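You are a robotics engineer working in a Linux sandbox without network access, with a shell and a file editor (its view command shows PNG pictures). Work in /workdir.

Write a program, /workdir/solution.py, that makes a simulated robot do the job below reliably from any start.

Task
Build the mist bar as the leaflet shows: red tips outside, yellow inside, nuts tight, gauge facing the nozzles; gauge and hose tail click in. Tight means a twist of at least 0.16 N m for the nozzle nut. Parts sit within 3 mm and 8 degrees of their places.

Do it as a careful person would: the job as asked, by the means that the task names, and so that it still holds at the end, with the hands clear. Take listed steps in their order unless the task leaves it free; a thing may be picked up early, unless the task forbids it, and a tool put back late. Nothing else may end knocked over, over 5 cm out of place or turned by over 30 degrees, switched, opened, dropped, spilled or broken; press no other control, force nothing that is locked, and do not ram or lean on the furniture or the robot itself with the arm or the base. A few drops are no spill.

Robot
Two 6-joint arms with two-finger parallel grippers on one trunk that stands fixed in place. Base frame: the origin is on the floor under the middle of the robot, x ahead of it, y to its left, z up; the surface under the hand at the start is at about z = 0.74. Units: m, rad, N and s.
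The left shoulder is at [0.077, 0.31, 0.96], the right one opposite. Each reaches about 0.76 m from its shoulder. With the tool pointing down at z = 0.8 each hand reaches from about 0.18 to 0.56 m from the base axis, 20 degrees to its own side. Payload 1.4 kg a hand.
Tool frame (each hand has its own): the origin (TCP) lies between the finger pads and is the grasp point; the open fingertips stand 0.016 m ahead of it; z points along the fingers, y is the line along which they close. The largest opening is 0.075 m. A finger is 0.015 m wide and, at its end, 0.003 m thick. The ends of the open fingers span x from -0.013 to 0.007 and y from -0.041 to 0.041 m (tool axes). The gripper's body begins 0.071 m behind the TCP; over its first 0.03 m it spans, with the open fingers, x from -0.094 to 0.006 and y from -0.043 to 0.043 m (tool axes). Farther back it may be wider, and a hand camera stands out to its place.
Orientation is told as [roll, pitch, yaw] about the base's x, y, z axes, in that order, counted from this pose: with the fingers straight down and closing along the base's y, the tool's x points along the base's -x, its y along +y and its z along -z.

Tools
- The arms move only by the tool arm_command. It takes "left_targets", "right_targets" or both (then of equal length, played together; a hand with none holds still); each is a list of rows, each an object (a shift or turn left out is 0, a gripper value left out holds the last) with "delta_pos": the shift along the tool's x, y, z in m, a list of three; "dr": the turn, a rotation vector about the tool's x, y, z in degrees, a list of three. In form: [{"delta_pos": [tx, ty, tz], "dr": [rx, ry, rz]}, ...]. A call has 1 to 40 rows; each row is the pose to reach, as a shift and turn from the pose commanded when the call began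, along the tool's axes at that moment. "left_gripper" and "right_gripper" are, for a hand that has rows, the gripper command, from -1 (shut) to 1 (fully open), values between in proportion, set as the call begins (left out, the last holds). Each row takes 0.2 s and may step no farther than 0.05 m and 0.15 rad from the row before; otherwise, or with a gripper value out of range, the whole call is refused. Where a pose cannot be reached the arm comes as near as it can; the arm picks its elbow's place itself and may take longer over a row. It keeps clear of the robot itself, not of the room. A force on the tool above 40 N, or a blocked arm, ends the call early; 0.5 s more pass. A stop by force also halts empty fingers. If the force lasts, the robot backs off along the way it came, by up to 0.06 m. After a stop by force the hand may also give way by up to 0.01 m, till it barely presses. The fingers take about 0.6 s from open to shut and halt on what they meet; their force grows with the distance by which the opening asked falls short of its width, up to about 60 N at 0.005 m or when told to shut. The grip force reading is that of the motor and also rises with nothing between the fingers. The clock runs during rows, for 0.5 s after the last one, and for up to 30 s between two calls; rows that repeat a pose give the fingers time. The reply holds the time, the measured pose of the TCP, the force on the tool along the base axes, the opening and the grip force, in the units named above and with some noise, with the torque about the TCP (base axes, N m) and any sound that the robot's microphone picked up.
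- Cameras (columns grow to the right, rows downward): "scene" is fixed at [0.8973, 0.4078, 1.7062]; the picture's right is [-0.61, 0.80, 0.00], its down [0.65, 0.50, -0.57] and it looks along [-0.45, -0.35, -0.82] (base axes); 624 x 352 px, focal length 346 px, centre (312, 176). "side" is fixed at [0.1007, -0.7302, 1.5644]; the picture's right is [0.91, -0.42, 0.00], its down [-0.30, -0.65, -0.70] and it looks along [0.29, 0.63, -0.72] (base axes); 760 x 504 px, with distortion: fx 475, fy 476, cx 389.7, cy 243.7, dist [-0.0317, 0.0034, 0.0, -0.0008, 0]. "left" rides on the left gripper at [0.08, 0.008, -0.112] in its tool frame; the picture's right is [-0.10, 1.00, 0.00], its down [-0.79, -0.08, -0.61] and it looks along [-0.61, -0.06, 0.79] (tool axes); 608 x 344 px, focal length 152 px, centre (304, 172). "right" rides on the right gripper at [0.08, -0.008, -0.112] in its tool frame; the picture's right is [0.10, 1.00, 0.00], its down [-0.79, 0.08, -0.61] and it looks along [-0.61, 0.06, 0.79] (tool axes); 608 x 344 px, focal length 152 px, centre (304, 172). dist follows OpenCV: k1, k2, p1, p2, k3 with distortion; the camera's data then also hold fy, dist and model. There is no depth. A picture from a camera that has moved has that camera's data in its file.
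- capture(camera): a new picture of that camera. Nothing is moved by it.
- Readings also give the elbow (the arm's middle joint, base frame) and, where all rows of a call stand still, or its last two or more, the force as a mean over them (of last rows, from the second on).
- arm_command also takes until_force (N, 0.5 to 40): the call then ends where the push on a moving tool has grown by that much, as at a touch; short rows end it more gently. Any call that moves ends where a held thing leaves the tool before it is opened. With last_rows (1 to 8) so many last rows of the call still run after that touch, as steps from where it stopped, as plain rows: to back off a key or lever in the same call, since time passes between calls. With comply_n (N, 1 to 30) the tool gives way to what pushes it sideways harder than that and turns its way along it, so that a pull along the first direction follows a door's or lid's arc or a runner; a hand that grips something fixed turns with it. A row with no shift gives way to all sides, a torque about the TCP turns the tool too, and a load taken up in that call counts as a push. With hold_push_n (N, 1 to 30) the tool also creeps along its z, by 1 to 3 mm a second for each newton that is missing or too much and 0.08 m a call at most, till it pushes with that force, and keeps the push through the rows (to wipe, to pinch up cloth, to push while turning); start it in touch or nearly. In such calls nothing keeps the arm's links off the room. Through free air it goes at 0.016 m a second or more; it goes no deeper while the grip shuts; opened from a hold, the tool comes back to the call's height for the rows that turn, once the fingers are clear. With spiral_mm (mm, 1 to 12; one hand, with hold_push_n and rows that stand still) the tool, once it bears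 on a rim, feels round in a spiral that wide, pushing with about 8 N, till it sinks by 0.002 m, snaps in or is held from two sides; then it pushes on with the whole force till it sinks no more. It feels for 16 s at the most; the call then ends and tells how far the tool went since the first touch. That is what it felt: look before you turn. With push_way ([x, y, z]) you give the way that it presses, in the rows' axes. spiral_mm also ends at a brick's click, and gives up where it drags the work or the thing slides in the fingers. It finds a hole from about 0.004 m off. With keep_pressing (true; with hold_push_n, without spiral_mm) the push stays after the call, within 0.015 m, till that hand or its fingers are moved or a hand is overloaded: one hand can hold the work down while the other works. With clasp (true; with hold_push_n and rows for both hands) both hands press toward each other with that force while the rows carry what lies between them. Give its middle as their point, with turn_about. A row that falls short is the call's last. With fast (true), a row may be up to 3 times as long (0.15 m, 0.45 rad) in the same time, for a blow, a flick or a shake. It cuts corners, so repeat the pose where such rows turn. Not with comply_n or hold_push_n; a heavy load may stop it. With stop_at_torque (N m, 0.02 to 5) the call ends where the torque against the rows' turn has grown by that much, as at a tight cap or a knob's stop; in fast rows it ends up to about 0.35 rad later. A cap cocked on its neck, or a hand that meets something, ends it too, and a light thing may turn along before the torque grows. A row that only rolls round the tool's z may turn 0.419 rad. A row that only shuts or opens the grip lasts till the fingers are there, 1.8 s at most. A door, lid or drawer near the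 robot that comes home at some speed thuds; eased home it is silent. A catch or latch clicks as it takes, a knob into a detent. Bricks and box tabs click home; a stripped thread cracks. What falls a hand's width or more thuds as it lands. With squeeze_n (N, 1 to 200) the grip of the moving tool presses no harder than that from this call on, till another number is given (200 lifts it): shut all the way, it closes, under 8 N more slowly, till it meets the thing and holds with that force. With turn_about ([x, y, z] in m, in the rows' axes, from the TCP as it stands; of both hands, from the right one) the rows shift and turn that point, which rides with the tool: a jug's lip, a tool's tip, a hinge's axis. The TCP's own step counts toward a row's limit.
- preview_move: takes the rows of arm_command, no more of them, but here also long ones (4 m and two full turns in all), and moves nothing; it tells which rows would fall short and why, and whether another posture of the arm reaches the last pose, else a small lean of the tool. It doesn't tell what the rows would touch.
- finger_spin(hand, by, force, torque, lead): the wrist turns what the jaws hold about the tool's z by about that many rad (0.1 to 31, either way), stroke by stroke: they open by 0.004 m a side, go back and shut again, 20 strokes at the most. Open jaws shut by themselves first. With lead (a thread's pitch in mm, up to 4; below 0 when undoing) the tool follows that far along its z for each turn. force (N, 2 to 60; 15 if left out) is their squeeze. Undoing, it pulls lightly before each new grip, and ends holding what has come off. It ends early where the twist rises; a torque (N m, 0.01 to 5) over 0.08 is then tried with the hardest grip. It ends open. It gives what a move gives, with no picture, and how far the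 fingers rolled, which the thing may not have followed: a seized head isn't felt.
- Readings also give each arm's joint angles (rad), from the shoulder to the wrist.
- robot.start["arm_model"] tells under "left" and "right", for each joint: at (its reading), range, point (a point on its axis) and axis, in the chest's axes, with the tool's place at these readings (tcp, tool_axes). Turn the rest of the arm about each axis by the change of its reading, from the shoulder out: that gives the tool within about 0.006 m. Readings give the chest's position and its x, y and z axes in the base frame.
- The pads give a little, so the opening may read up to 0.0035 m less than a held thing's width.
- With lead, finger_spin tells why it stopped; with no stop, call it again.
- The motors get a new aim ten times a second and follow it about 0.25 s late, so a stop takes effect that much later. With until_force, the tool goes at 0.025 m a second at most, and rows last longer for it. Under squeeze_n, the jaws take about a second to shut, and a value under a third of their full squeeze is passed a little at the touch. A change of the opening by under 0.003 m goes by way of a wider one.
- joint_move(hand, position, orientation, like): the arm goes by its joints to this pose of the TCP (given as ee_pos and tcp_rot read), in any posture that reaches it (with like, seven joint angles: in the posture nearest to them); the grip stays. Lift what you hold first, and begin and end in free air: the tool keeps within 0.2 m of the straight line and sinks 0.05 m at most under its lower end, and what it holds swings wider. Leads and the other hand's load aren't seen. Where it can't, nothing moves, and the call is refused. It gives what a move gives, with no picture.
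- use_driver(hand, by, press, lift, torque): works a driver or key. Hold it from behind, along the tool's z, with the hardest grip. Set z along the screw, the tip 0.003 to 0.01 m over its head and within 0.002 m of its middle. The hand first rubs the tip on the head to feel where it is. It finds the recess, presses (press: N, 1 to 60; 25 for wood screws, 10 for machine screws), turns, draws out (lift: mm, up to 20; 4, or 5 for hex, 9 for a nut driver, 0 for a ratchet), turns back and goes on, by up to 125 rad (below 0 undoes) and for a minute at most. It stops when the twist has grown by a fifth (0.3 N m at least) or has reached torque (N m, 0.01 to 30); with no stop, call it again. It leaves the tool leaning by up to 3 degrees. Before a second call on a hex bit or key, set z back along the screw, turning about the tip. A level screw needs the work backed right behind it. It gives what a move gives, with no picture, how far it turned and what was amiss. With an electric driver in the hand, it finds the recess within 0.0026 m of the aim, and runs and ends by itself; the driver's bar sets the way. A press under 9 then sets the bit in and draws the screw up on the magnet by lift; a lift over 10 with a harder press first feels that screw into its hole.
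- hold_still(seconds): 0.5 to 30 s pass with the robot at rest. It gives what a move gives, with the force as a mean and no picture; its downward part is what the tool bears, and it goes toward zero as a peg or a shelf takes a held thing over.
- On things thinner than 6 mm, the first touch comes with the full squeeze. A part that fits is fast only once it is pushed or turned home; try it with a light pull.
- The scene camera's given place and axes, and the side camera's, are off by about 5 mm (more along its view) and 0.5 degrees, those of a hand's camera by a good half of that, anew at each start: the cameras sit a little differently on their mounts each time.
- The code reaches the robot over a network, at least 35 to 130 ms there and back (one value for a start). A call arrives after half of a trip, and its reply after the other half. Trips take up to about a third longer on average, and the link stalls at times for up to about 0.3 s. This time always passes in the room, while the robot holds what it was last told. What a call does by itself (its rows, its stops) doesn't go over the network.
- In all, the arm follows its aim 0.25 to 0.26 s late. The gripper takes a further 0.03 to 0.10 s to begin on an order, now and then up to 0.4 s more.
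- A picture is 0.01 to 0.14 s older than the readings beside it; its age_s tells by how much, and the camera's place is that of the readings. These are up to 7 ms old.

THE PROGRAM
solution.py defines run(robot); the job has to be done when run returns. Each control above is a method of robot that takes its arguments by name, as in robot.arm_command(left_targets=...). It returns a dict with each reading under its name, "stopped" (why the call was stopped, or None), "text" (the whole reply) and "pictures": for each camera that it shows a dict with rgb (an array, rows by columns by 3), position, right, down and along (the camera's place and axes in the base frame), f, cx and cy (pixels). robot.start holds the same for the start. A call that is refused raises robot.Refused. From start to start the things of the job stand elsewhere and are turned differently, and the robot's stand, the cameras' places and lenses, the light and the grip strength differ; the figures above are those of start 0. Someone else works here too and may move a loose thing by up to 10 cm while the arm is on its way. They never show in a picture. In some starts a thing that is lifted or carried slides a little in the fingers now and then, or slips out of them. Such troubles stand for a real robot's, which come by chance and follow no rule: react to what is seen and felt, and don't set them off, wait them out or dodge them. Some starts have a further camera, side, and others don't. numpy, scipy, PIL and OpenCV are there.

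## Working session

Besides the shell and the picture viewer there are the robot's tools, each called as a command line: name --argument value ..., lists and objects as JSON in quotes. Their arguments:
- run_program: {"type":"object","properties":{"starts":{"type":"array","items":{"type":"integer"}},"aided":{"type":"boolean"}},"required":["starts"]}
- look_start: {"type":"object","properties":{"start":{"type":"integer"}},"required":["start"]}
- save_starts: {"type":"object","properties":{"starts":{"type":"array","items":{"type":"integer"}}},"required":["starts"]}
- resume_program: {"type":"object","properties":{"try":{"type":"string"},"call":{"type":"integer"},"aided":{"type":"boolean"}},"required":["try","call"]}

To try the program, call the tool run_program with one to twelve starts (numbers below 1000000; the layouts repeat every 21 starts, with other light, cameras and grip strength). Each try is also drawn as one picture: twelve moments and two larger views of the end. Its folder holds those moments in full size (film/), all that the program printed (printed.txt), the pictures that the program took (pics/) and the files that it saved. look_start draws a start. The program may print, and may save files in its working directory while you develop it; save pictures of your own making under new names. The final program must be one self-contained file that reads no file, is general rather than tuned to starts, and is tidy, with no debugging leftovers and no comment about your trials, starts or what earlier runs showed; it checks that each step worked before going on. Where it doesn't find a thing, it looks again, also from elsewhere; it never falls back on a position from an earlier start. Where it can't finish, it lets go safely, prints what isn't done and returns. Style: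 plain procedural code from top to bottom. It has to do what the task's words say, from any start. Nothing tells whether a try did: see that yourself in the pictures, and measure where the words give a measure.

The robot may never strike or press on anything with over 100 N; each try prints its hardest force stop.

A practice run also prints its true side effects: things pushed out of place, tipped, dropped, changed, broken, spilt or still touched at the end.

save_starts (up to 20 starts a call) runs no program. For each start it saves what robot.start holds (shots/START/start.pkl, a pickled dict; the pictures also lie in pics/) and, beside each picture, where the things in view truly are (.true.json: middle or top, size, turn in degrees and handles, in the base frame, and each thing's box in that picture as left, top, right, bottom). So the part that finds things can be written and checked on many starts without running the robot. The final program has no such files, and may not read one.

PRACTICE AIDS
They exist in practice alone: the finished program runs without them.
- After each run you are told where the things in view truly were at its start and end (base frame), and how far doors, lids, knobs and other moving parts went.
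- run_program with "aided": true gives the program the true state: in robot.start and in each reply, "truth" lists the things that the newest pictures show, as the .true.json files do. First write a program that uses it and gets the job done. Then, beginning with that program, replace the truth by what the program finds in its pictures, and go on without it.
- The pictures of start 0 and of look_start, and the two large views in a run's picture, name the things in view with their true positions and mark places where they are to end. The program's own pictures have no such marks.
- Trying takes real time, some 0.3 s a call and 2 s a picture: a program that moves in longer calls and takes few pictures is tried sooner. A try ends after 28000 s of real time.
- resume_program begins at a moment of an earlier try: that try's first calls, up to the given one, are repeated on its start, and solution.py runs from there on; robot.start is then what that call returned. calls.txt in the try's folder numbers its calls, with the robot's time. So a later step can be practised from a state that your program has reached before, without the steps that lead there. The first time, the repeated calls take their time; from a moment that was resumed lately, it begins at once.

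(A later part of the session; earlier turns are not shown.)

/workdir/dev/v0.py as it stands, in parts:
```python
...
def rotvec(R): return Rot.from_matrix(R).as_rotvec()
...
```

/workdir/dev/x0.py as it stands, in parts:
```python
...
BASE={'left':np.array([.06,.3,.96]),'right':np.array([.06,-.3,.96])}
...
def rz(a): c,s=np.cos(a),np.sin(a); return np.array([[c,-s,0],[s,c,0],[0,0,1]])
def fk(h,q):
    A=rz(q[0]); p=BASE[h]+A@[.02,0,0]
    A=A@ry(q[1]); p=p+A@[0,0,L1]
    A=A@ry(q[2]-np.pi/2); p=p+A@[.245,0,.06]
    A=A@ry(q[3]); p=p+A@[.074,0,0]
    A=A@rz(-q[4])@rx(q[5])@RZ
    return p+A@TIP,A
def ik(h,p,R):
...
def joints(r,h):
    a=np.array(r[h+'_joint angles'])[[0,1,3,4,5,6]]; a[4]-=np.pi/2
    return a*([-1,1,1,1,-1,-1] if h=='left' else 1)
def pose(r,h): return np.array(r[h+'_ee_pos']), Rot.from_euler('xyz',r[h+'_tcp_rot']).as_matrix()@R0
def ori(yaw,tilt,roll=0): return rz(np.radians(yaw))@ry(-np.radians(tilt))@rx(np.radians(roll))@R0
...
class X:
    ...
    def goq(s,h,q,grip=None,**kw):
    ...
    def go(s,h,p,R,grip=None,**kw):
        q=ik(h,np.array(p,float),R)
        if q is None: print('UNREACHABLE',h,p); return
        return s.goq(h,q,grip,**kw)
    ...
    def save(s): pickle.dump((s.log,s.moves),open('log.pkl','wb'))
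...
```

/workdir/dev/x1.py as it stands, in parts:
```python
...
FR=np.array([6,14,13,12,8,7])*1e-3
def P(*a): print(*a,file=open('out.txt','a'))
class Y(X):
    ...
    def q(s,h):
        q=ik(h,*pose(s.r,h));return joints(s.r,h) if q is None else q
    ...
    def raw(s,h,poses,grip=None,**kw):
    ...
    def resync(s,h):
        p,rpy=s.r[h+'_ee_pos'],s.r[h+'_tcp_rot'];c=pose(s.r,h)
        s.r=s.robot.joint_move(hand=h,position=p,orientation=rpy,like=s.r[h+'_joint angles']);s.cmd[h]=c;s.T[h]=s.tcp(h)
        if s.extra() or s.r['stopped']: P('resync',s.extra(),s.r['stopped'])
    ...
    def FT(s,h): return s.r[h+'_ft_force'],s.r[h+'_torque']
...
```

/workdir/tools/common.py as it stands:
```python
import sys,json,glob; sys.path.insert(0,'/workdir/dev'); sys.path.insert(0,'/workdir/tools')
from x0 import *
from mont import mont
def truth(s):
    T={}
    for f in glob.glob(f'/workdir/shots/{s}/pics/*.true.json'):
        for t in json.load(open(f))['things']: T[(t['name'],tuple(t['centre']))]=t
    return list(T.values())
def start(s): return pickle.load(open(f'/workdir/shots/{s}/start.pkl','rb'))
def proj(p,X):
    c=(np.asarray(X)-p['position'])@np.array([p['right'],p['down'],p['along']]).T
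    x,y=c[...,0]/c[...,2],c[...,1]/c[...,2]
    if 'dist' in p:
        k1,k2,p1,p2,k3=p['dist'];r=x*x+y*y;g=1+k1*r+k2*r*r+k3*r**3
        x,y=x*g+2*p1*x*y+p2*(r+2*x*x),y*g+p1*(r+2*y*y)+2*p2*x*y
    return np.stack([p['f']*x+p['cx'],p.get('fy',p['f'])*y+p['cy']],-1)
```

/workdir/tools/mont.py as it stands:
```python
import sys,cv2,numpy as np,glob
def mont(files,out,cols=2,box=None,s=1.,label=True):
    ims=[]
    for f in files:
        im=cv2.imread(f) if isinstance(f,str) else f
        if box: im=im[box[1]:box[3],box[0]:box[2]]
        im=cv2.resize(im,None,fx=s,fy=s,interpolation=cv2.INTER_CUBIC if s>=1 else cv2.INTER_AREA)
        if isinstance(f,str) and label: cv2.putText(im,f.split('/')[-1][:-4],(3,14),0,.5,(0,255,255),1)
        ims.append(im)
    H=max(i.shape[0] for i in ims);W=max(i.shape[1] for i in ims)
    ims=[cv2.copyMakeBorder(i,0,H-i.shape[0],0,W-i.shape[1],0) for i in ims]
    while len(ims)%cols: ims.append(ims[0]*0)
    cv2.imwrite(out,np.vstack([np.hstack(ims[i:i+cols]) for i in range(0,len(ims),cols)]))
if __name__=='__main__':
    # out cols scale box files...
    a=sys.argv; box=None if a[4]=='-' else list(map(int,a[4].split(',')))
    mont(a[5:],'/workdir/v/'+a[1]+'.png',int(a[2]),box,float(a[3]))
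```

```bash
cd /workdir; for s in 0 1 3; do echo == $s; cut -c1-330 runs/007_start$s/out.txt | tr -d ' []' ; done
```

```text
== 0
(0.0399,59.9)
lift-3.6,0.1,-9.8(3.5,1.6,-4.4,-0.12,0.67,-0.12)(0.514,-0.003,0.778,-89.0,3)
lift-8.4,-0.8,-18.2(2.0,0.2,-7.6,-0.05,0.55,-0.25)(0.51,-0.004,0.781,-90.0,6)
lift-12.7,-1.7,-28.6(0.3,-0.3,-11.1,0.08,0.42,-0.47)(0.507,-0.006,0.781,-92.0,6)
lift-14.8,-1.5,-34.8(4.0,3.2,-11.6,-0.07,0.38,-0.42)(0.505,-0.006,0.785,-92.0,8)
lift-17.8,-2.0,-41.3(1.5,0.0,-12.5,-0.04,0.39,-0.38)(0.502,-0.006,0.789,-92.0,9)
== 1
pickstrainer0.5230.2430.763-2.9,-0.5,-0.9,-1.1,-1.2,-0.5,-1.4,2.0,-0.5,-1.9,-1.2,-1.0(0.016,30.2)(0.523,0.242,0.764,-77.0,1)(0.525,0.242,0.838,-77.0,2)0.520.24610.8606
!None{'thelefttoolwentsincethefirsttouch':-0.0001,0.0009,-0.0003}
strainer(0,3)-0.6,-2.2,-2.0,-1.8,-0.1,-4.0,0.3,-0.1,-3.3(0.511,0.028,0.826,-77.0,2)->(0.513,0.026,0.825,-77.0,4)-4.6,1.1,6.317.6
!stoppedinrow2(lefthand):itsankandbearsagain,orisheldfromtwosides;thecommandedposeisnowthemeasuredone{'thelefttoolwentsincethefirsttouch':0.0003,0.001,-0.0202}
strainer(0,-3)0.7,-0.2,-1.0,-1.9,1.2,-2.2,-1.8,0.7,-2.8,-0.2,0.7,-2.9,-0.1,0.2,-2.7(0.51,0.022,0.826,-77.0,2)->(0.511,0.024,0.804,-76.0,2)0.1,-0.2,0.55.3
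!None{'thelefttoolwentsincethefirsttouch':-0.0009,0.0001,-0.0003}
strainer(3,0)1.2,-0.4,1.5,-2.5,2.3,-4.0,-1.0,1.0,-5.2,0.5,-0.7,-4.6,-1.3,1.6,-5.5(0.511,0.025,0.824,-77.0,2)->(0.512,0.024,0.804,-77.0,1)1.7,-2.0,4.719.2
!stoppedinrow2(lefthand):itsankandbearsagain,orisheldfromtwosides;thecommandedposeisnowthemeasuredone{'thelefttoolwentsincethefirsttouch':0.0035,-0.0021,-0.0219}
strainer(-3,0)0.1,-1.0,-2.9,0.6,0.1,-2.7,-0.2,0.3,-3.1(0.507,0.026,0.826,-77.0,2)->(0.511,0.024,0.804,-77.0,1)0.5,0.3,0.47.0
!None{'thelefttoolwentsincethefirsttouch':-0.0009,0.0,-0.0003}
strainer(2,2)0.3,-1.0,-6.5,0.4,-0.4,-7.0,0.8,-0.6,-7.0,0.9,-0.4,-7.7,0.7,-0.7,-7.8(0.512,0.025,0.821,-77.0,1)->(0.512,0.024,0.804,-77.0,1)1.7,-2.5,3.819.1
!None{'thelefttoolwentsincethefirsttouch':-0.0009,0.0001,-0.0003}
strainer(0,0)-1.1,0.7,-0.3,-1.2,0.7,-0.4,-1.4,0.6,-1.6,0.2,0.3,-2.5(0.51,0.026,0.827,-77.0,2)->(0.512,0.024,0.804,-77.0,1)-0.7,0.7,5.719.0
released(0.512,0.024,0.804,-77.0,0)
pickred0.4450.4170.757-0.0,-0.5,0.3,-4.5,-0.0,-2.6,-2.1,-1.5,-1.7,0.3,1.0,-0.9(0.0105,30.3)(0.446,0.418,0.757,-7.0,0)(0.442,0.417,0.84,-7.0,1)0.43830.41830.8553
!None{'thelefttoolwentsincethefirsttouch':0.0013,-0.0005,-0.0039}
red(0,3)0.4,-0.5,1.2,-1.7,0.5,-1.4,-1.4,0.5,-1.3,0.4,0.0,-0.9(0.506,0.028,0.828,-8.0,1)->(0.511,0.025,0.824,-8.0,4)-1.6,-0.9,4.717.6
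!None{'thelefttoolwentsincethefirsttouch':0.003,-0.0006,-0.004}
red(0,-3)0.1,-0.6,-1.1,-0.2,-0.5,-1.0,-0.2,-0.3,-1.3(0.507,0.024,0.828,-8.0,2)->(0.511,0.023,0.824,-8.0,1)2.3,-0.3,8.417.6
!None{'thelefttoolwentsincethefirsttouch':0.0029,-0.0009,-0.0038}
red(3,0)-4.3,2.7,-1.4,0.8,-0.9,-1.7,1.1,0.1,-1.7,1.1,-0.3,-1.3,1.1,-0.2,-1.4(0.51,0.025,0.828,-8.0,2)->(0.513,0.024,0.824,-7.0,1)-0.4,1.3,6.517.0
!None{'thelefttoolwentsincethefirsttouch':-0.0001,0.0015,-0.0002}
red(-3,0)-0.1,-0.5,-1.3,-0.1,-0.2,-1.4(0.504,0.027,0.828,-8.0,2)->(0.505,0.028,0.828,-8.0,1)-5.3,2.6,5.417.5
!None{'thelefttoolwentsincethefirsttouch':-0.0021,0.0003,0.0}
red(0,0)-0.6,-0.3,-1.5,-0.4,0.2,-1.8,0.2,-0.3,-1.2(0.507,0.027,0.828,-8.0,2)->(0.51,0.024,0.824,-7.0,3)0.6,-1.5,4.718.2
released(0.511,0.024,0.824,-8.0,0)
picknut0.383-0.2110.751-2.2,0.1,-2.3,2.8,-0.8,1.2,2.3,1.4,0.8,-1.9,-1.1,-0.5(0.0282,30.1)(0.381,-0.209,0.751,8.0,0)(0.382,-0.208,0.848,8.0,1)0.3799-0.21360.8599
nut(0,0)0.7,-1.8,-1.6,-0.3,-0.1,-1.9(0.509,0.025,0.846,8.0,1)->(0.511,0.024,0.819,8.0,0)-0.10.93.5(0.511,0.025,0.819,7.0,0)2.7,2.0,2.1
nut(0.511,0.024,0.819,7.0,0)
turn(0.511,0.024,0.819,7.0,0)(0.511,0.024,0.818,-72.0,0)(-2.3,-3.0,-0.9,-0.12,0.05,0.04)0.10.90.9
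turn(0.511,0.024,0.818,-73.0,0)(0.511,0.025,0.818,-153.0,0)(-7.3,-7.5,0.3,0.15,-0.09,0.09)0.20.0.6
turn(0.511,0.024,0.818,-153.0,0)(0.511,0.025,0.818,128.0,0)(-6.4,-7.7,0.4,0.18,0.04,0.07)0.50.10.6
turn(0.511,0.024,0.818,128.0,0)(0.511,0.024,0.817,49.0,0)(-6.3,-5.9,0.0,0.02,-0.02,0.09)0.3-0.10.3
turn(0.511,0.024,0.817,49.0,0)(0.511,0.025,0.817,-32.0,0)(1.2,1.3,1.1,0.12,0.02,0.07)0.20.30.4
turn(0.511,0.024,0.817,-32.0,0)(0.511,0.024,0.817,-112.0,0)(-1.2,-2.5,-0.1,-0.03,0.05,0.07)0.2-0.30.4
turn(0.511,0.024,0.817,-112.0,0)(0.511,0.024,0.816,170.0,0)(-6.3,-6.0,0.7,0.05,-0.01,0.06)0.2-0.20.3
turn(0.511,0.024,0.816,170.0,0)(0.511,0.025,0.816,91.0,0)(-6.5,-6.7,-0.1,0.12,0.05,0.0)0.30.50.6
turn(0.511,0.024,0.816,90.0,0)(0.511,0.024,0.816,11.0,0)(-4.8,-5.0,-1.8,-0.02,-0.03,0.07)0.50.30.3
turn(0.511,0.024,0.816,11.0,0)(0.511,0.025,0.815,-70.0,0)(-5.1,-6.5,-0.2,0.15,-0.08,0.05)0.20.30.6
turn(0.511,0.024,0.815,-70.0,0)(0.511,0.025,0.815,-151.0,0)(1.1,0.7,0.9,0.04,0.03,0.06)0.20.40.5
turn(0.511,0.025,0.815,-151.0,0)(0.511,0.024,0.815,131.0,0)(-2.9,-3.8,0.2,-0.1,0.02,0.05)0.60.10.6
released(0.511,0.025,0.815,131.0,0)
== 3
pickstrainer0.4370.270.763-0.6,-2.2,-1.3,0.6,1.0,0.9,0.5,-1.7,1.5,0.2,0.2,0.1(0.0159,32.5)(0.436,0.268,0.764,161.0,1)(0.434,0.268,0.837,161.0,1)0.43250.27110.86
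strainer(0,3)-0.6,-1.2,-0.6,-2.3,0.6,-3.6,0.2,0.2,-2.9(0.492,0.004,0.826,160.0,0)->(0.495,0.002,0.825,161.0,4)4.7-4.41.7(0.497,0.001,0.819,162.0,6)1.6,-1.4,1.3
strainer(0,-3)-0.2,-0.2,-1.6(0.491,0.0,0.827,162.0,7)->(0.491,-0.001,0.826,162.0,8)2.-0.18.1(0.493,-0.001,0.825,162.0,7)0.0,0.4,3.8
strainer(3,0)0.4,0.8,4.0,-0.0,0.4,3.8(0.493,0.001,0.832,162.0,8)->(0.494,0.0,0.825,162.0,7)2.4-0.46.7(0.497,0.001,0.823,162.0,7)-0.2,-0.7,0.9
strainer(-3,0)0.9,-0.9,2.7,-3.5,2.4,-3.1,-2.2,2.0,-2.9,-2.4,1.3,-2.7,-2.1,1.6,-2.7(0.485,0.004,0.826,162.0,9)->(0.485,0.004,0.826,162.0,9)2.7-2.59.(0.491,0.0,0.826,162.0,8)-1.4,0.6,0.9
strainer(2,2)2.9,-2.2,5.9,-1.3,1.9,2.1,1.8,-1.1,3.0,-1.0,1.0,2.2,-0.0,-0.0,2.3(0.491,0.002,0.831,162.0,8)->(0.495,0.0,0.826,162.0,7)3.7-1.37.(0.496,0.001,0.824,162.0,7)-0.6,-0.6,0.5
strainer(0,0)2.2,-2.1,3.8,-1.9,2.1,0.7,0.2,-0.9,1.4,-0.8,1.0,1.0,1.6,-1.0,2.1(0.492,0.001,0.83,162.0,8)->(0.492,0.001,0.825,163.0,12)3.1-1.48.3(0.494,0.002,0.825,164.0,12)2.0,-1.9,2.4
released(0.591,-0.022,0.753,-85.0,113)
pickred0.380.0530.7490.2,0.0,3.6,-0.2,0.8,0.2,-0.2,0.3,0.4,0.2,0.5,0.3(0.0105,29.9)(0.38,0.053,0.749,19.0,0)(0.379,0.053,0.843,19.0,0)0.37690.05710.8609
red(0,3)-0.2,-0.2,1.4(0.494,0.0,0.831,19.0,0)->(0.494,0.001,0.818,19.0,0)0.-0.0.1(0.495,0.002,0.819,19.0,0)1.0,-0.3,0.4
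red(0,-3)0.3,-0.8,-0.1,-1.3,1.2,-2.2,-0.5,-0.0,-3.2,1.2,1.0,-2.7,-0.1,0.1,-3.3(0.495,-0.004,0.825,19.0,0)->(0.495,-0.004,0.819,19.0,0)2.-0.1-0.1(0.497,-0.004,0.819,19.0,0)-3.1,1.0,0.8
red(3,0)0.4,-0.3,1.6,-0.7,-0.4,0.4,-0.3,0.1,-1.3(0.497,-0.002,0.828,19.0,0)->(0.497,-0.001,0.82,19.0,0)-1.10.9-3.8(0.497,0.0,0.815,19.0,0)0.2,0.9,1.3
red(-3,0)-0.4,2.6,-9.6,-1.1,0.8,-9.5,-0.5,0.2,-9.9,0.6,-1.0,-9.1,-0.1,-0.3,-9.6(0.493,-0.001,0.819,19.0,0)->(0.494,-0.001,0.818,19.0,0)1.20.6-1.8(0.494,0.001,0.817,20.0,0)1.3,-1.2,-0.1
red(0,0)-1.7,3.3,-6.8,-0.5,1.6,-6.1,-0.5,1.1,-6.2,-1.5,-0.4,-6.2,1.8,-0.1,-5.2(0.496,-0.002,0.823,19.0,0)->(0.495,-0.001,0.819,20.0,0)-0.22.-1.8(0.495,0.0,0.817,20.0,0)0.4,-1.3,1.1
released(0.494,0.0,0.815,20.0,0)
picknut0.362-0.2570.751-2.6,-0.8,-1.5,-0.8,-1.9,-1.7,1.3,-0.1,0.6,-0.4,-0.8,-0.4(0.0279,32.1)(0.36,-0.254,0.751,-91.0,0)(0.359,-0.254,0.845,-90.0,0)0.3575-0.25910.8605
nut(0,0)0.1,-0.9,0.7,-0.4,0.0,0.3,0.2,-1.2,-0.8,-0.5,-0.7,-1.3,1.2,-0.0,-0.9(0.496,0.003,0.844,-90.0,0)->(0.495,0.001,0.819,-91.0,0)-0.4-0.35.3(0.495,0.001,0.819,-91.0,0)-2.8,-1.7,4.2
nut(0.495,0.001,0.819,-91.0,0)
turn(0.495,0.001,0.819,-91.0,0)(0.495,0.001,0.818,-170.0,0)(-3.9,-3.7,0.3,0.03,0.0,0.08)0.20.60.5
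turn(0.495,0.001,0.818,-170.0,0)(0.495,0.001,0.818,110.0,0)(-5.4,-5.7,0.0,0.21,-0.1,0.09)0.20.60.5
turn(0.495,0.001,0.818,109.0,0)(0.495,0.001,0.818,28.0,0)(-5.6,-5.2,-0.1,0.05,-0.1,0.03)0.0.80.4
turn(0.495,0.001,0.818,28.0,0)(0.495,0.001,0.817,-50.0,0)(-1.0,-1.6,0.5,0.02,0.04,0.07)0.20.60.2
turn(0.495,0.001,0.817,-50.0,0)(0.495,0.001,0.817,-129.0,0)(-5.9,-5.4,-0.5,0.03,-0.04,0.08)0.20.50.6
turn(0.495,0.001,0.817,-129.0,0)(0.495,0.001,0.817,151.0,0)(0.5,0.8,1.6,0.09,0.07,0.06)0.10.20.3
turn(0.495,0.001,0.817,151.0,0)(0.495,0.001,0.816,71.0,0)(-6.4,-5.4,0.5,0.19,-0.15,0.08)0.20.30.4
turn(0.495,0.001,0.816,71.0,0)(0.495,0.001,0.816,-10.0,0)(-5.2,-4.0,-0.1,0.04,-0.04,0.09)0.20.40.4
turn(0.495,0.001,0.816,-10.0,0)(0.495,0.001,0.816,-89.0,0)(-4.2,-4.0,-0.6,-0.01,-0.01,0.08)0.20.50.4
turn(0.495,0.001,0.816,-89.0,0)(0.495,0.001,0.815,-168.0,0)(0.3,-0.4,1.6,-0.04,0.09,0.06)0.40.40.5
turn(0.495,0.001,0.815,-168.0,0)(0.495,0.001,0.815,112.0,0)(-5.4,-3.6,0.2,0.0,-0.08,0.09)0.20.60.4
turn(0.495,0.001,0.815,112.0,0)(0.495,0.001,0.815,31.0,0)(-2.2,-1.7,0.1,0.0,0.05,0.06)0.30.10.4
released(0.495,0.001,0.815,31.0,0)
```

```bash
cd /workdir; cat > solution.py <<'E'
import sys; sys.path.insert(0,'/workdir/dev')
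from x1 import *
def run(robot):
    x=Y(robot);rng=np.random.default_rng(1);out=[]
    try:
        for h in BASE:
            s=1 if h=='left' else -1
            for p,R in (([.45,.12*s,.87],ori(-20*s,15)),([.54,.06*s,.87],ori(-35*s,35))):
                p=np.array(p);q=ik(h,p,R);x.goq(h,q,quiet=True)
                dz=(ik(h,p-[0,0,.001],R)-q)*1e3;sg=np.where(dz>=-1e-9,1.,-1.)
                for mode in range(4):
                    c=q+FR*sg*(mode!=3)*.7;E=[]
                    def rows(c,d=0):
                        c=c+dz*d
                        if mode==0: Q=[c-sg*(FR*3+.005)-dz*.008]*2+[c-dz*.008,c]
                        if mode==1: Q=[c-sg*(FR*3+.005)-dz*.008]*2+[c-dz*.008-sg*.008,c-dz*.004-sg*.004,c-dz*.0015-sg*.0015,c]
                        if mode==2: Q=[c-sg*(FR*3+.005)-dz*.008]*2+[c]
                        if mode==3: Q=[c+sg*FR*a*(-1)**i for i,a in enumerate(np.linspace(2.5,0,11))]
                        x.raw(h,[fk(h,t) for t in Q]);return x.q(h)-q-dz*d
                    for i in range(5):
                        e=rows(c);E.append(e);c=c-e*(1 if i<2 else .6)
                    E.append(rows(c,.005));E.append(rows(c))
                    for d in(.003,.006):
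                        x.raw(h,[fk(h,c+dz*d)]);E.append(x.q(h)-q-dz*d)
                    out.append((h,mode,q,dz,np.array(E)))
            x.go(h,[.25,.45*s,.95],ori(40*s,0),quiet=True)
    finally: x.save();pickle.dump(out,open('out.pkl','wb'))
E
cat > tools/t8.py <<'E'
from common import *
O=sum([pickle.load(open(f,'rb')) for f in glob.glob(f'runs/{sys.argv[1]}_*/out.pkl')],[])
for mode in sorted({o[1] for o in O}):
    E=np.array([o[4] for o in O if o[1]==mode])*1e3
    X=np.array([[rz(-o[2][0])@(fk(o[0],o[2]+e)[0]-fk(o[0],o[2])[0]) for e in o[4]] for o in O if o[1]==mode])*1e3
    print('mode',mode);print(np.c_[np.sqrt((E**2).mean(0)),np.sqrt((X**2).mean(0))].round(1))
print([o[3].round(1) for o in O[:8:4]])
E
```

```text
(no output)
```

run_program --starts '[0,3]'

```text
start 0: the program crashed; ended at 72 s after 48 calls; force stops 0; side effects: none; picture: runs/008_start0/film.png
truly, at the start (base frame, m): mist bar manifold middle [0.515, -0.003, 0.775], turned -89.0 degrees; nozzle strainer middle [0.389, 0.36, 0.763], turned 25.0 degrees; red spray tip middle [0.577, 0.3, 0.757], turned 30.0 degrees; nozzle strainer middle [0.445, 0.447, 0.755], turned -31.0 degrees; yellow spray tip middle [0.685, 0.311, 0.749], turned 150.0 degrees; nozzle strainer middle [0.644, 0.028, 0.755], turned 170.0 degrees; yellow spray tip middle [0.383, 0.085, 0.749], turned -127.0 degrees; nozzle strainer middle [0.647, -0.08, 0.755], turned 105.0 degrees; red spray tip middle [0.351, 0.352, 0.749], turned -7.0 degrees; nozzle nut middle [0.443, -0.507, 0.751], turned -22.0 degrees; nozzle nut middle [0.364, -0.11, 0.751], turned -134.0 degrees; nozzle nut middle [0.454, -0.357, 0.759], turned -179.0 degrees; nozzle nut middle [0.517, -0.158, 0.756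], turned -148.0 degrees; pressure gauge middle [0.631, 0.211, 0.787], turned -133.0 degrees; hose tail middle [0.344, -0.245, 0.768], turned 63.0 degrees; white fittings board middle [0.507, -0.295, 0.749], turned -90.0 degrees
truly, at the end (base frame, m): mist bar manifold middle [0.515, -0.003, 0.775], turned -89.0 degrees; nozzle strainer middle [0.389, 0.36, 0.763], turned 25.0 degrees; red spray tip middle [0.577, 0.3, 0.757], turned 30.0 degrees; nozzle strainer middle [0.445, 0.447, 0.755], turned -31.0 degrees; yellow spray tip middle [0.685, 0.311, 0.749], turned 150.0 degrees; nozzle strainer middle [0.644, 0.028, 0.755], turned 170.0 degrees; yellow spray tip middle [0.383, 0.085, 0.749], turned -127.0 degrees; nozzle strainer middle [0.647, -0.08, 0.755], turned 105.0 degrees; red spray tip middle [0.351, 0.352, 0.749], turned -7.0 degrees; nozzle nut middle [0.443, -0.507, 0.751], turned -22.0 degrees; nozzle nut middle [0.364, -0.11, 0.751], turned -134.0 degrees; nozzle nut middle [0.454, -0.357, 0.759], turned -179.0 degrees; nozzle nut middle [0.517, -0.158, 0.756], turned -148.0 degrees; pressure gauge middle [0.631, 0.211, 0.787], turned -133.0 degrees; hose tail middle [0.344, -0.245, 0.768], turned 63.0 degrees; white parts board middle [0.507, 0.285, 0.75], turned -90.0 degrees
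Traceback (most recent call last):
  File "solution.py", line 21, in run
    e=rows(c);E.append(e);c=c-e*(1 if i<2 else .6)
  File "solution.py", line 19, in rows
    x.raw(h,[fk(h,t) for t in Q]);return x.q(h)-q-dz*d
    ~~~~~^^^^^^^^^^^^^^^^^^^^^^^^
  File "/workdir/dev/x1.py", line 18, in raw
    r=s.r=s.robot.arm_command(**a,**kw); s.cmd[h]=poses[k:k+40][-1]
          ~~~~~~~~~~~~~~~~~~~^^^^^^^^^^
Refused: row 1 steps farther than a row can; nothing moved

start 3: the program crashed; ended at 74 s after 48 calls; force stops 0; side effects: none; picture: runs/008_start3/film.png
truly, at the start (base frame, m): mist bar manifold middle [0.518, 0.088, 0.775], turned -90.0 degrees; nozzle strainer middle [0.621, 0.11, 0.755], turned -16.0 degrees; red spray tip middle [0.38, 0.053, 0.749], turned 19.0 degrees; nozzle strainer middle [0.437, 0.27, 0.763], turned 160.0 degrees; yellow spray tip middle [0.356, 0.287, 0.747], turned -88.0 degrees; nozzle strainer middle [0.622, 0.053, 0.755], turned 54.0 degrees; yellow spray tip middle [0.504, 0.309, 0.757], turned 169.0 degrees; nozzle strainer middle [0.338, 0.267, 0.755], turned -109.0 degrees; red spray tip middle [0.604, 0.399, 0.757], turned -27.0 degrees; nozzle nut middle [0.513, -0.143, 0.759], turned 18.0 degrees; nozzle nut middle [0.555, -0.276, 0.759], turned -103.0 degrees; nozzle nut middle [0.404, -0.343, 0.751], turned -174.0 degrees; nozzle nut middle [0.362, -0.257, 0.751], turned -92.0 degrees; pressure gauge middle [0.632, 0.293, 0.787], turned -38.0 degrees; hose tail middle [0.477, -0.405, 0.768], turned -151.0 degrees; white fittings board middle [0.532, -0.187, 0.749], turned -92.0 degrees
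truly, at the end (base frame, m): mist bar manifold middle [0.518, 0.088, 0.775], turned -90.0 degrees; nozzle strainer middle [0.621, 0.11, 0.755], turned -16.0 degrees; red spray tip middle [0.38, 0.053, 0.749], turned 19.0 degrees; nozzle strainer middle [0.437, 0.27, 0.763], turned 160.0 degrees; yellow spray tip middle [0.356, 0.287, 0.747], turned -88.0 degrees; nozzle strainer middle [0.622, 0.053, 0.755], turned 54.0 degrees; yellow spray tip middle [0.504, 0.309, 0.757], turned 169.0 degrees; nozzle strainer middle [0.338, 0.267, 0.755], turned -109.0 degrees; red spray tip middle [0.604, 0.399, 0.757], turned -27.0 degrees; nozzle nut middle [0.513, -0.143, 0.759], turned 18.0 degrees; nozzle nut middle [0.555, -0.276, 0.759], turned -103.0 degrees; nozzle nut middle [0.404, -0.343, 0.751], turned -174.0 degrees; nozzle nut middle [0.362, -0.257, 0.751], turned -92.0 degrees; pressure gauge middle [0.632, 0.293, 0.787], turned -38.0 degrees; hose tail middle [0.477, -0.405, 0.768], turned -151.0 degrees; white fittings board middle [0.532, -0.187, 0.749], turned -92.0 degrees
Traceback (most recent call last):
  File "solution.py", line 21, in run
    e=rows(c);E.append(e);c=c-e*(1 if i<2 else .6)
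  File "solution.py", line 19, in rows
    x.raw(h,[fk(h,t) for t in Q]);return x.q(h)-q-dz*d
    ~~~~~^^^^^^^^^^^^^^^^^^^^^^^^
  File "/workdir/dev/x1.py", line 18, in raw
    r=s.r=s.robot.arm_command(**a,**kw); s.cmd[h]=poses[k:k+40][-1]
          ~~~~~~~~~~~~~~~~~~~^^^^^^^^^^
Refused: row 1 steps farther than a row can; nothing moved
```

```bash
cd /workdir; python3 tools/t8.py 008
```

```text
mode 0
[[ 4.2  6.7  7.4  5.1  3.7  4.8  1.6  1.8  3.4]
 [ 2.8  4.7  5.4  6.5  2.2  3.5  0.5  1.3  1.3]
 [ 1.5  4.2 10.6  7.9  1.5  2.4  1.5  0.7  1.3]
 [ 3.6  4.8  6.6  4.2  2.6  6.4  1.2  1.8  1.5]
 [ 1.3  4.  12.4 11.9  2.9  3.4  1.3  0.8  1.5]
 [ 2.6  3.1  5.6  5.   2.8  2.9  0.9  1.2  2.2]
 [ 1.3  3.9 12.8  8.7  1.6  3.   1.6  0.5  2.5]
 [ 1.7  3.3  7.3  7.1  1.2  2.4  1.6  0.7  2.1]
 [ 1.4  4.5 10.4  7.9  1.7  2.6  2.   0.6  2. ]]
mode 1
[[2.  2.6 2.8 2.8 3.7 2.3 0.2 0.3 1.2]
 [2.5 3.6 6.2 5.1 3.1 2.1 0.6 0.6 0.3]
 [4.3 2.7 8.2 8.2 3.2 3.4 0.8 1.6 1. ]
 [0.2 0.3 2.8 3.3 1.4 0.6 1.3 0.3 0.7]
 [1.5 0.5 2.7 3.2 3.2 2.7 1.3 0.5 0.7]
 [1.9 2.2 3.4 4.5 2.1 0.7 0.5 0.7 0.5]
 [2.  3.5 6.7 4.4 3.3 2.  0.7 1.  0.4]
 [1.6 3.3 5.8 3.3 2.9 1.5 0.7 0.8 0.5]
 [0.7 1.  1.8 1.7 3.  0.7 0.3 0.2 0.7]]
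mode 2
[[ 5.3 16.6 16.1 16.5  1.5  3.1  1.2  2.2  3.2]
 [ 3.5  2.2  1.6  8.6  3.5  1.4  1.7  1.   0.7]
 [ 5.3 10.6 15.5  8.   4.1  2.9  2.2  2.   0.7]
 [ 2.5  3.5  5.9  9.4  2.2  5.   1.   1.4  0.5]
 [ 3.1  7.6  5.1  4.   3.4  3.3  1.7  1.1  1.8]
 [ 3.1  3.5 11.  11.7  4.3  2.6  0.3  0.7  1.3]
 [ 6.5  4.   4.7  3.   1.7  5.2  1.7  2.7  0.4]
 [ 3.6 12.5  5.   2.9  2.1  4.1  1.7  1.4  4.2]
 [ 2.3 12.5  4.2  2.5  1.6  2.6  1.3  1.   4.4]]
mode 3
[[ 0.6  2.5  6.9  3.8  0.7  1.6  2.1  0.4  2.3]
 [ 2.   3.8  3.2  6.3  1.2  2.   0.6  0.7  1.8]
 [ 1.3  4.2  4.7  1.9  0.6  2.2  0.7  0.6  0.6]
 [ 3.2  3.1  1.7  5.4  2.9  4.2  1.4  1.1  0.9]
 [ 1.   4.2  4.4  4.5  2.6  4.9  0.7  0.2  2.8]
 [ 1.2  4.   2.2  2.   0.4  2.   0.3  0.5  1.3]
 [ 1.   4.   3.3  0.6  0.6  1.8  0.9  0.5  1. ]
 [ 0.8  1.1 10.3  6.4  0.4  0.8  1.8  0.4  2.4]
 [ 0.5  2.8 12.3  7.5  0.8  0.9  2.2  0.3  4.2]]
[array([ 0. ,  1.1,  2.4, -3.5,  0. ,  0. ]), array([ 0. ,  1.1,  2.2, -3.3,  0. ,  0. ])]
```

```bash
cd /workdir; cat > solution.py <<'E'
import sys; sys.path.insert(0,'/workdir/dev')
from x1 import *
def run(robot):
    x=Y(robot);h='left'
    def tau():
        q=x.q(h);Jm=np.array([np.r_[fk(h,q+np.eye(6)[j]*1e-5)[0]-fk(h,q)[0],rotvec(fk(h,q+np.eye(6)[j]*1e-5)[1]@fk(h,q)[1].T)]*1e5 for j in range(6)])
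        return Jm@np.r_[x.FT(h)[0],x.FT(h)[1]]
    f=lambda v:' '.join('%5.1f'%a for a in v)
    try:
        p,R=np.array([.45,.12,.87]),ori(-20,15);q=ik(h,p,R);x.goq(h,q,quiet=True);x.resync(h)
        sg=np.array([1,1,1,-1,1,1]);c=q
        for i in range(9):
            if i>4: c=c+sg*.001
            x.raw(h,[fk(h,t) for t in [c-sg*.05]*2+[c-sg*.02,c-sg*.008,c]]);a=x.q(h)-q
            x.r=robot.hold_still(seconds=1);b=x.q(h)-q;x.r=robot.hold_still(seconds=3)
            P(f(a*1e3),'|',f((b-a)*1e3),'|',f((x.q(h)-q-b)*1e3),'|',f(tau()/[80,80,80,10,10,10]*1e3))
        for j,n in((0,10),(2,14),(3,12),(4,10)):
            o=[];a=x.q(h)
            for i in range(n):
                c=c+np.eye(6)[j]*sg*.0015;x.raw(h,[fk(h,c)]*2);o.append((x.q(h)-a)*1e3)
            P(j,f(np.array(o)[:,j]),'| others',f(o[-1]))
    finally: x.save()
E
```

```text
(no output)
```

run_program --starts '[0]' --aided true

```text
start 0: the program ran to its end; ended at 109 s after 75 calls; force stops 0; side effects: none; picture: runs/009_start0/film.png
truly, at the start (base frame, m): mist bar manifold middle [0.515, -0.003, 0.775], turned -89.0 degrees; nozzle strainer middle [0.389, 0.36, 0.763], turned 25.0 degrees; red spray tip middle [0.577, 0.3, 0.757], turned 30.0 degrees; nozzle strainer middle [0.445, 0.447, 0.755], turned -31.0 degrees; yellow spray tip middle [0.685, 0.311, 0.749], turned 150.0 degrees; nozzle strainer middle [0.644, 0.028, 0.755], turned 170.0 degrees; yellow spray tip middle [0.383, 0.085, 0.749], turned -127.0 degrees; nozzle strainer middle [0.647, -0.08, 0.755], turned 105.0 degrees; red spray tip middle [0.351, 0.352, 0.749], turned -7.0 degrees; nozzle nut middle [0.443, -0.507, 0.751], turned -22.0 degrees; nozzle nut middle [0.364, -0.11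, 0.751], turned -134.0 degrees; nozzle nut middle [0.454, -0.357, 0.759], turned -179.0 degrees; nozzle nut middle [0.517, -0.158, 0.756], turned -148.0 degrees; pressure gauge middle [0.631, 0.211, 0.787], turned -133.0 degrees; hose tail middle [0.344, -0.245, 0.768], turned 63.0 degrees; white fittings board middle [0.507, -0.295, 0.749], turned -90.0 degrees
truly, at the end (base frame, m): mist bar manifold middle [0.515, -0.003, 0.775], turned -89.0 degrees; nozzle strainer middle [0.389, 0.36, 0.763], turned 25.0 degrees; red spray tip middle [0.577, 0.3, 0.757], turned 30.0 degrees; nozzle strainer middle [0.445, 0.447, 0.755], turned -31.0 degrees; yellow spray tip middle [0.685, 0.311, 0.749], turned 150.0 degrees; nozzle strainer middle [0.644, 0.028, 0.755], turned 170.0 degrees; yellow spray tip middle [0.383, 0.085, 0.749], turned -127.0 degrees; nozzle strainer middle [0.647, -0.08, 0.755], turned 105.0 degrees; red spray tip middle [0.351, 0.352, 0.749], turned -7.0 degrees; nozzle nut middle [0.443, -0.507, 0.751], turned -22.0 degrees; nozzle nut middle [0.364, -0.11, 0.751], turned -134.0 degrees; nozzle nut middle [0.454, -0.357, 0.759], turned -179.0 degrees; nozzle nut middle [0.517, -0.158, 0.756], turned -148.0 degrees; pressure gauge middle [0.631, 0.211, 0.787], turned -133.0 degrees; hose tail middle [0.344, -0.245, 0.768], turned 63.0 degrees; white parts board middle [0.507, 0.285, 0.75], turned -90.0 degrees
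```

```bash
cd /workdir; cat runs/009_start0/out.txt
```

```text
 -3.9  -6.7 -16.5  11.5  -5.8  -6.4 |  -0.6   1.5  -2.6   3.3  -2.0  -0.6 |   0.3  -0.4   1.9  -1.5   0.1   0.3 |  -6.6  -4.3  -0.4  16.9  18.6  -4.6
 -6.1 -13.8  -4.3   4.2  -4.2 -10.4 |   0.3  -0.6   1.3  -0.8   0.1   0.3 |   0.3  -0.4   1.8  -1.5   0.1   0.3 |  -0.5  -5.6  -7.3 -28.7  -1.0  -5.3
 -7.3 -11.1 -12.4  12.0  -8.8  -9.7 |   0.3   1.1   5.3  -3.5   1.4   0.3 |   0.4   1.5  -1.3   1.9  -0.2  -1.6 |   0.1  -3.9  -3.4  -5.6  -5.2  -1.7
 -8.2 -17.3  -3.1   2.0  -9.6 -10.4 |  -0.0   1.4   0.2  -1.6  -0.0  -0.0 |   0.0   1.5  -1.4   2.0  -0.8  -0.0 |   0.1 -11.0 -10.5 -28.4  -3.0  -1.6
 -5.2 -12.7  -9.7   8.4  -3.4  -7.7 |   0.4   0.6   0.1   1.5  -2.0  -0.7 |   0.5  -0.6   2.1  -1.5  -0.1  -0.5 |  -6.2  -4.2  -1.6   7.2  19.6  -5.0
 -4.3 -12.5  -3.3   3.9  -4.7  -5.9 |   0.1  -0.2   1.6  -1.4   0.0   0.1 |   1.5   2.7  -3.3   2.5   0.6   1.4 |  -6.1  -6.6  -5.7 -10.3  17.6  -2.6
 -4.6 -12.2   1.6  -1.2  -5.0  -7.1 |  -0.4   2.6  -1.5   1.9   0.2  -0.5 |   0.1  -0.2   1.6  -1.4   0.0   0.1 |  -2.6  -6.4  -6.6 -21.3   7.4  -3.3
  0.2 -11.1   7.8  -5.8  -1.5  -2.6 |   0.2  -0.1   0.5  -0.5   0.1   0.2 |   0.3  -0.4   1.8  -1.5   0.1   0.3 |  -0.5  -3.0  -5.0 -24.0  -3.9  -4.4
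 -1.6  -4.5  -4.3   3.7  -1.6  -4.4 |   0.2  -0.1   0.5  -0.5   0.1   0.2 |   0.3  -0.4   1.8  -1.5   0.1   0.3 |  -2.6  -4.0  -4.7 -15.8   7.6  -5.3
0   1.6   3.0   6.2   8.2   8.6  12.1  12.1  13.3  15.8  15.8 | others  15.8   2.1  13.4  -8.7   3.1   9.3
2   0.2  -0.4   0.6   0.1   0.9   0.9   1.4   5.2   6.6   6.6  10.2  10.9  10.1  10.7 | others   0.6  -0.0  10.7   1.5  -1.2  -0.6
3  -0.4  -1.0   2.4  -0.6  -5.9  -5.3  -5.5  -5.3  -5.3 -15.0 -15.4 -15.6 | others   0.9   3.0   4.4 -15.6   1.4   0.1
4   0.1   0.1  -0.3   3.4   3.2   3.2   3.2  10.0  10.8  11.0 | others   0.5  -1.0   5.3  -7.0  11.0   0.6
```

```bash
cd /workdir; python3 - <<'E'
import sys;sys.path.insert(0,'tools')
from common import *
_,mv=pickle.load(open('runs/009_start0/log.pkl','rb'));h='left'
q0=ik(h,*mv[0][1]);f=lambda v,d=0:' '.join('%*.*f'%(3+2*d,d,a*1e3) for a in v)
A=rz(-q0[0])
for i,(_,c,r) in enumerate(mv[1:]): print(f(ik(h,*c)-q0),'|',f(joints(r,h)-q0),'|',f(A@(pose(r,h)[0]-c[0]),1))
E
```

```text
  0   0   0   0   0   0 |  -3  -7 -17  12  -8  -8 |   2.9  -1.0   6.9
  0   0   0   0   0   0 |  -5 -14  -4   3  -5 -10 |   1.5  -2.4   6.7
  0   0   0   0   0   0 |  -7 -12 -11  10 -10 -10 |   1.9  -2.1   7.6
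  0   0   0   0   0   0 |  -9 -17  -3   1 -10 -10 |   2.0  -2.4   7.9
  0   0   0   0   0   0 |  -5 -12 -11  10  -5  -8 |   2.0  -2.0   7.6
  1   1   1  -1   1   1 |  -3 -12  -3   3  -5  -5 |   1.3  -1.6   6.6
  2   2   2  -2   2   2 |  -5 -12   1   0  -7  -8 |   1.2  -2.1   5.9
  3   3   3  -3   3   3 |  -0 -10   8  -7  -3  -3 |   0.5  -0.7   4.6
  4   4   4  -4   4   4 |  -2  -5  -4   3  -1  -5 |   1.5  -1.8   5.5
  5   4   4  -4   4   4 |  -0  -3  -3   3  -1  -3 |   1.3  -1.6   4.5
  7   4   4  -4   4   4 |   2  -3  -3   1  -1  -1 |   1.4  -1.6   4.4
  9   4   4  -4   4   4 |   5  -3  -3   1  -1   2 |   1.3  -0.9   4.5
 10   4   4  -4   4   4 |   7  -3  -3   1   0   4 |   1.2  -0.7   4.5
 11   4   4  -4   4   4 |   7  -3  -1   1   0   4 |   0.8  -1.2   4.0
 13   4   4  -4   4   4 |  12  -3   4  -4   2   6 |   0.5  -0.3   2.8
 14   4   4  -4   4   4 |  11  -3  11  -7   0   6 |  -1.0  -1.0   0.9
 16   4   4  -4   4   4 |  12  -3  11  -7   2   6 |  -0.9  -1.2   1.1
 17   4   4  -4   4   4 |  16  -3  11  -7   2   6 |  -1.0  -0.7   1.0
 19   4   4  -4   4   4 |  16  -2  11  -7   2   6 |  -1.0  -1.4   0.9
 19   4   6  -4   4   4 |  16  -2  11  -7   2   6 |  -0.5  -1.3   1.3
 19   4   7  -4   4   4 |  18  -3  11  -7   2   6 |   0.0  -0.8   1.7
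 19   4   9  -4   4   4 |  16  -2  13  -7   2   6 |  -0.4  -0.8   1.3
 19   4  10  -4   4   4 |  16  -2  13  -7   2   6 |   0.2  -0.9   1.8
 19   4  12  -4   4   4 |  16  -3  15  -7   2   6 |   0.5  -1.0   2.1
 19   4  13  -4   4   4 |  16  -3  15  -7   2   6 |   1.0  -0.9   2.5
 19   4  15  -4   4   4 |  16  -3  15  -7   2   6 |   1.4  -1.0   2.8
 19   4  16  -4   4   4 |  18  -3  18  -7   2   6 |   0.8  -0.7   2.3
 19   4  18  -4   4   4 |  18  -2  18  -6   2   6 |   0.9  -0.4   2.6
 19   4  19  -4   4   4 |  18  -2  18  -6   2   6 |   1.3  -0.4   3.0
 19   4  21  -4   4   4 |  18  -3  22  -6   2   6 |   1.0  -0.5   2.8
 19   4  22  -4   4   4 |  18  -3  22  -6   2   6 |   1.4  -0.5   3.1
 19   4  24  -4   4   4 |  16  -3  22  -6   2   6 |   1.5  -1.1   3.3
 19   4  25  -4   4   4 |  16  -3  22  -6   2   6 |   1.9  -0.9   3.5
 19   4  25  -6   4   4 |  16  -3  23  -6   2   6 |   1.5  -0.8   3.4
 19   4  25  -7   4   4 |  16  -2  23  -6   2   6 |   1.1  -0.8   3.3
 19   4  25  -8   4   4 |  16  -2  22  -6   2   6 |   0.8  -1.0   3.3
 19   4  25 -10   4   4 |  16  -0  22  -6   2   6 |   0.1  -0.8   2.1
 19   4  25 -12   4   4 |  16  -0  23 -11   0   6 |   1.0  -1.0   2.0
 19   4  25 -13   4   4 |  16  -0  25 -11   0   6 |   0.0  -0.8   1.7
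 19   4  25 -15   4   4 |  16  -0  25 -11   0   6 |  -0.4  -0.8   1.7
 19   4  25 -16   4   4 |  16  -0  25 -11   0   6 |  -0.7  -1.0   1.7
 19   4  25 -17   4   4 |  16  -0  25 -11   0   6 |  -1.1  -1.0   1.6
 19   4  25 -19   4   4 |  16  -0  27 -23   2   6 |   0.5  -0.9   1.3
 19   4  25 -21   4   4 |  16  -0  27 -23   2   6 |   0.1  -0.9   1.2
 19   4  25 -22   4   4 |  18  -0  27 -23   2   6 |  -0.3  -0.8   1.1
 19   4  25 -22   6   4 |  18  -0  27 -23   2   6 |  -0.4  -0.4   1.1
 19   4  25 -22   7   4 |  18  -0  27 -23   2   6 |  -0.4  -0.2   1.0
 19   4  25 -22   8   4 |  16  -0  27 -23   2   6 |  -0.5  -0.5   1.0
 19   4  25 -22  10   4 |  18  -0  27 -21   4   6 |  -0.4  -0.1   1.0
 19   4  25 -22  11   4 |  16  -0  27 -21   4   6 |  -0.5  -0.2   1.0
 19   4  25 -22  13   4 |  16  -0  27 -21   4   6 |  -0.5   0.0   1.0
 19   4  25 -22  15   4 |  16  -0  27 -21   4   6 |  -0.5   0.3   0.9
 19   4  25 -22  16   4 |  18  -0  30 -27  12   6 |  -0.2  -0.0   0.3
 19   4  25 -22  18   4 |  18  -0  30 -28  12   6 |  -0.2   0.1   0.3
 19   4  25 -22  19   4 |  18  -0  30 -27  11   6 |  -0.2   0.2   0.3
```

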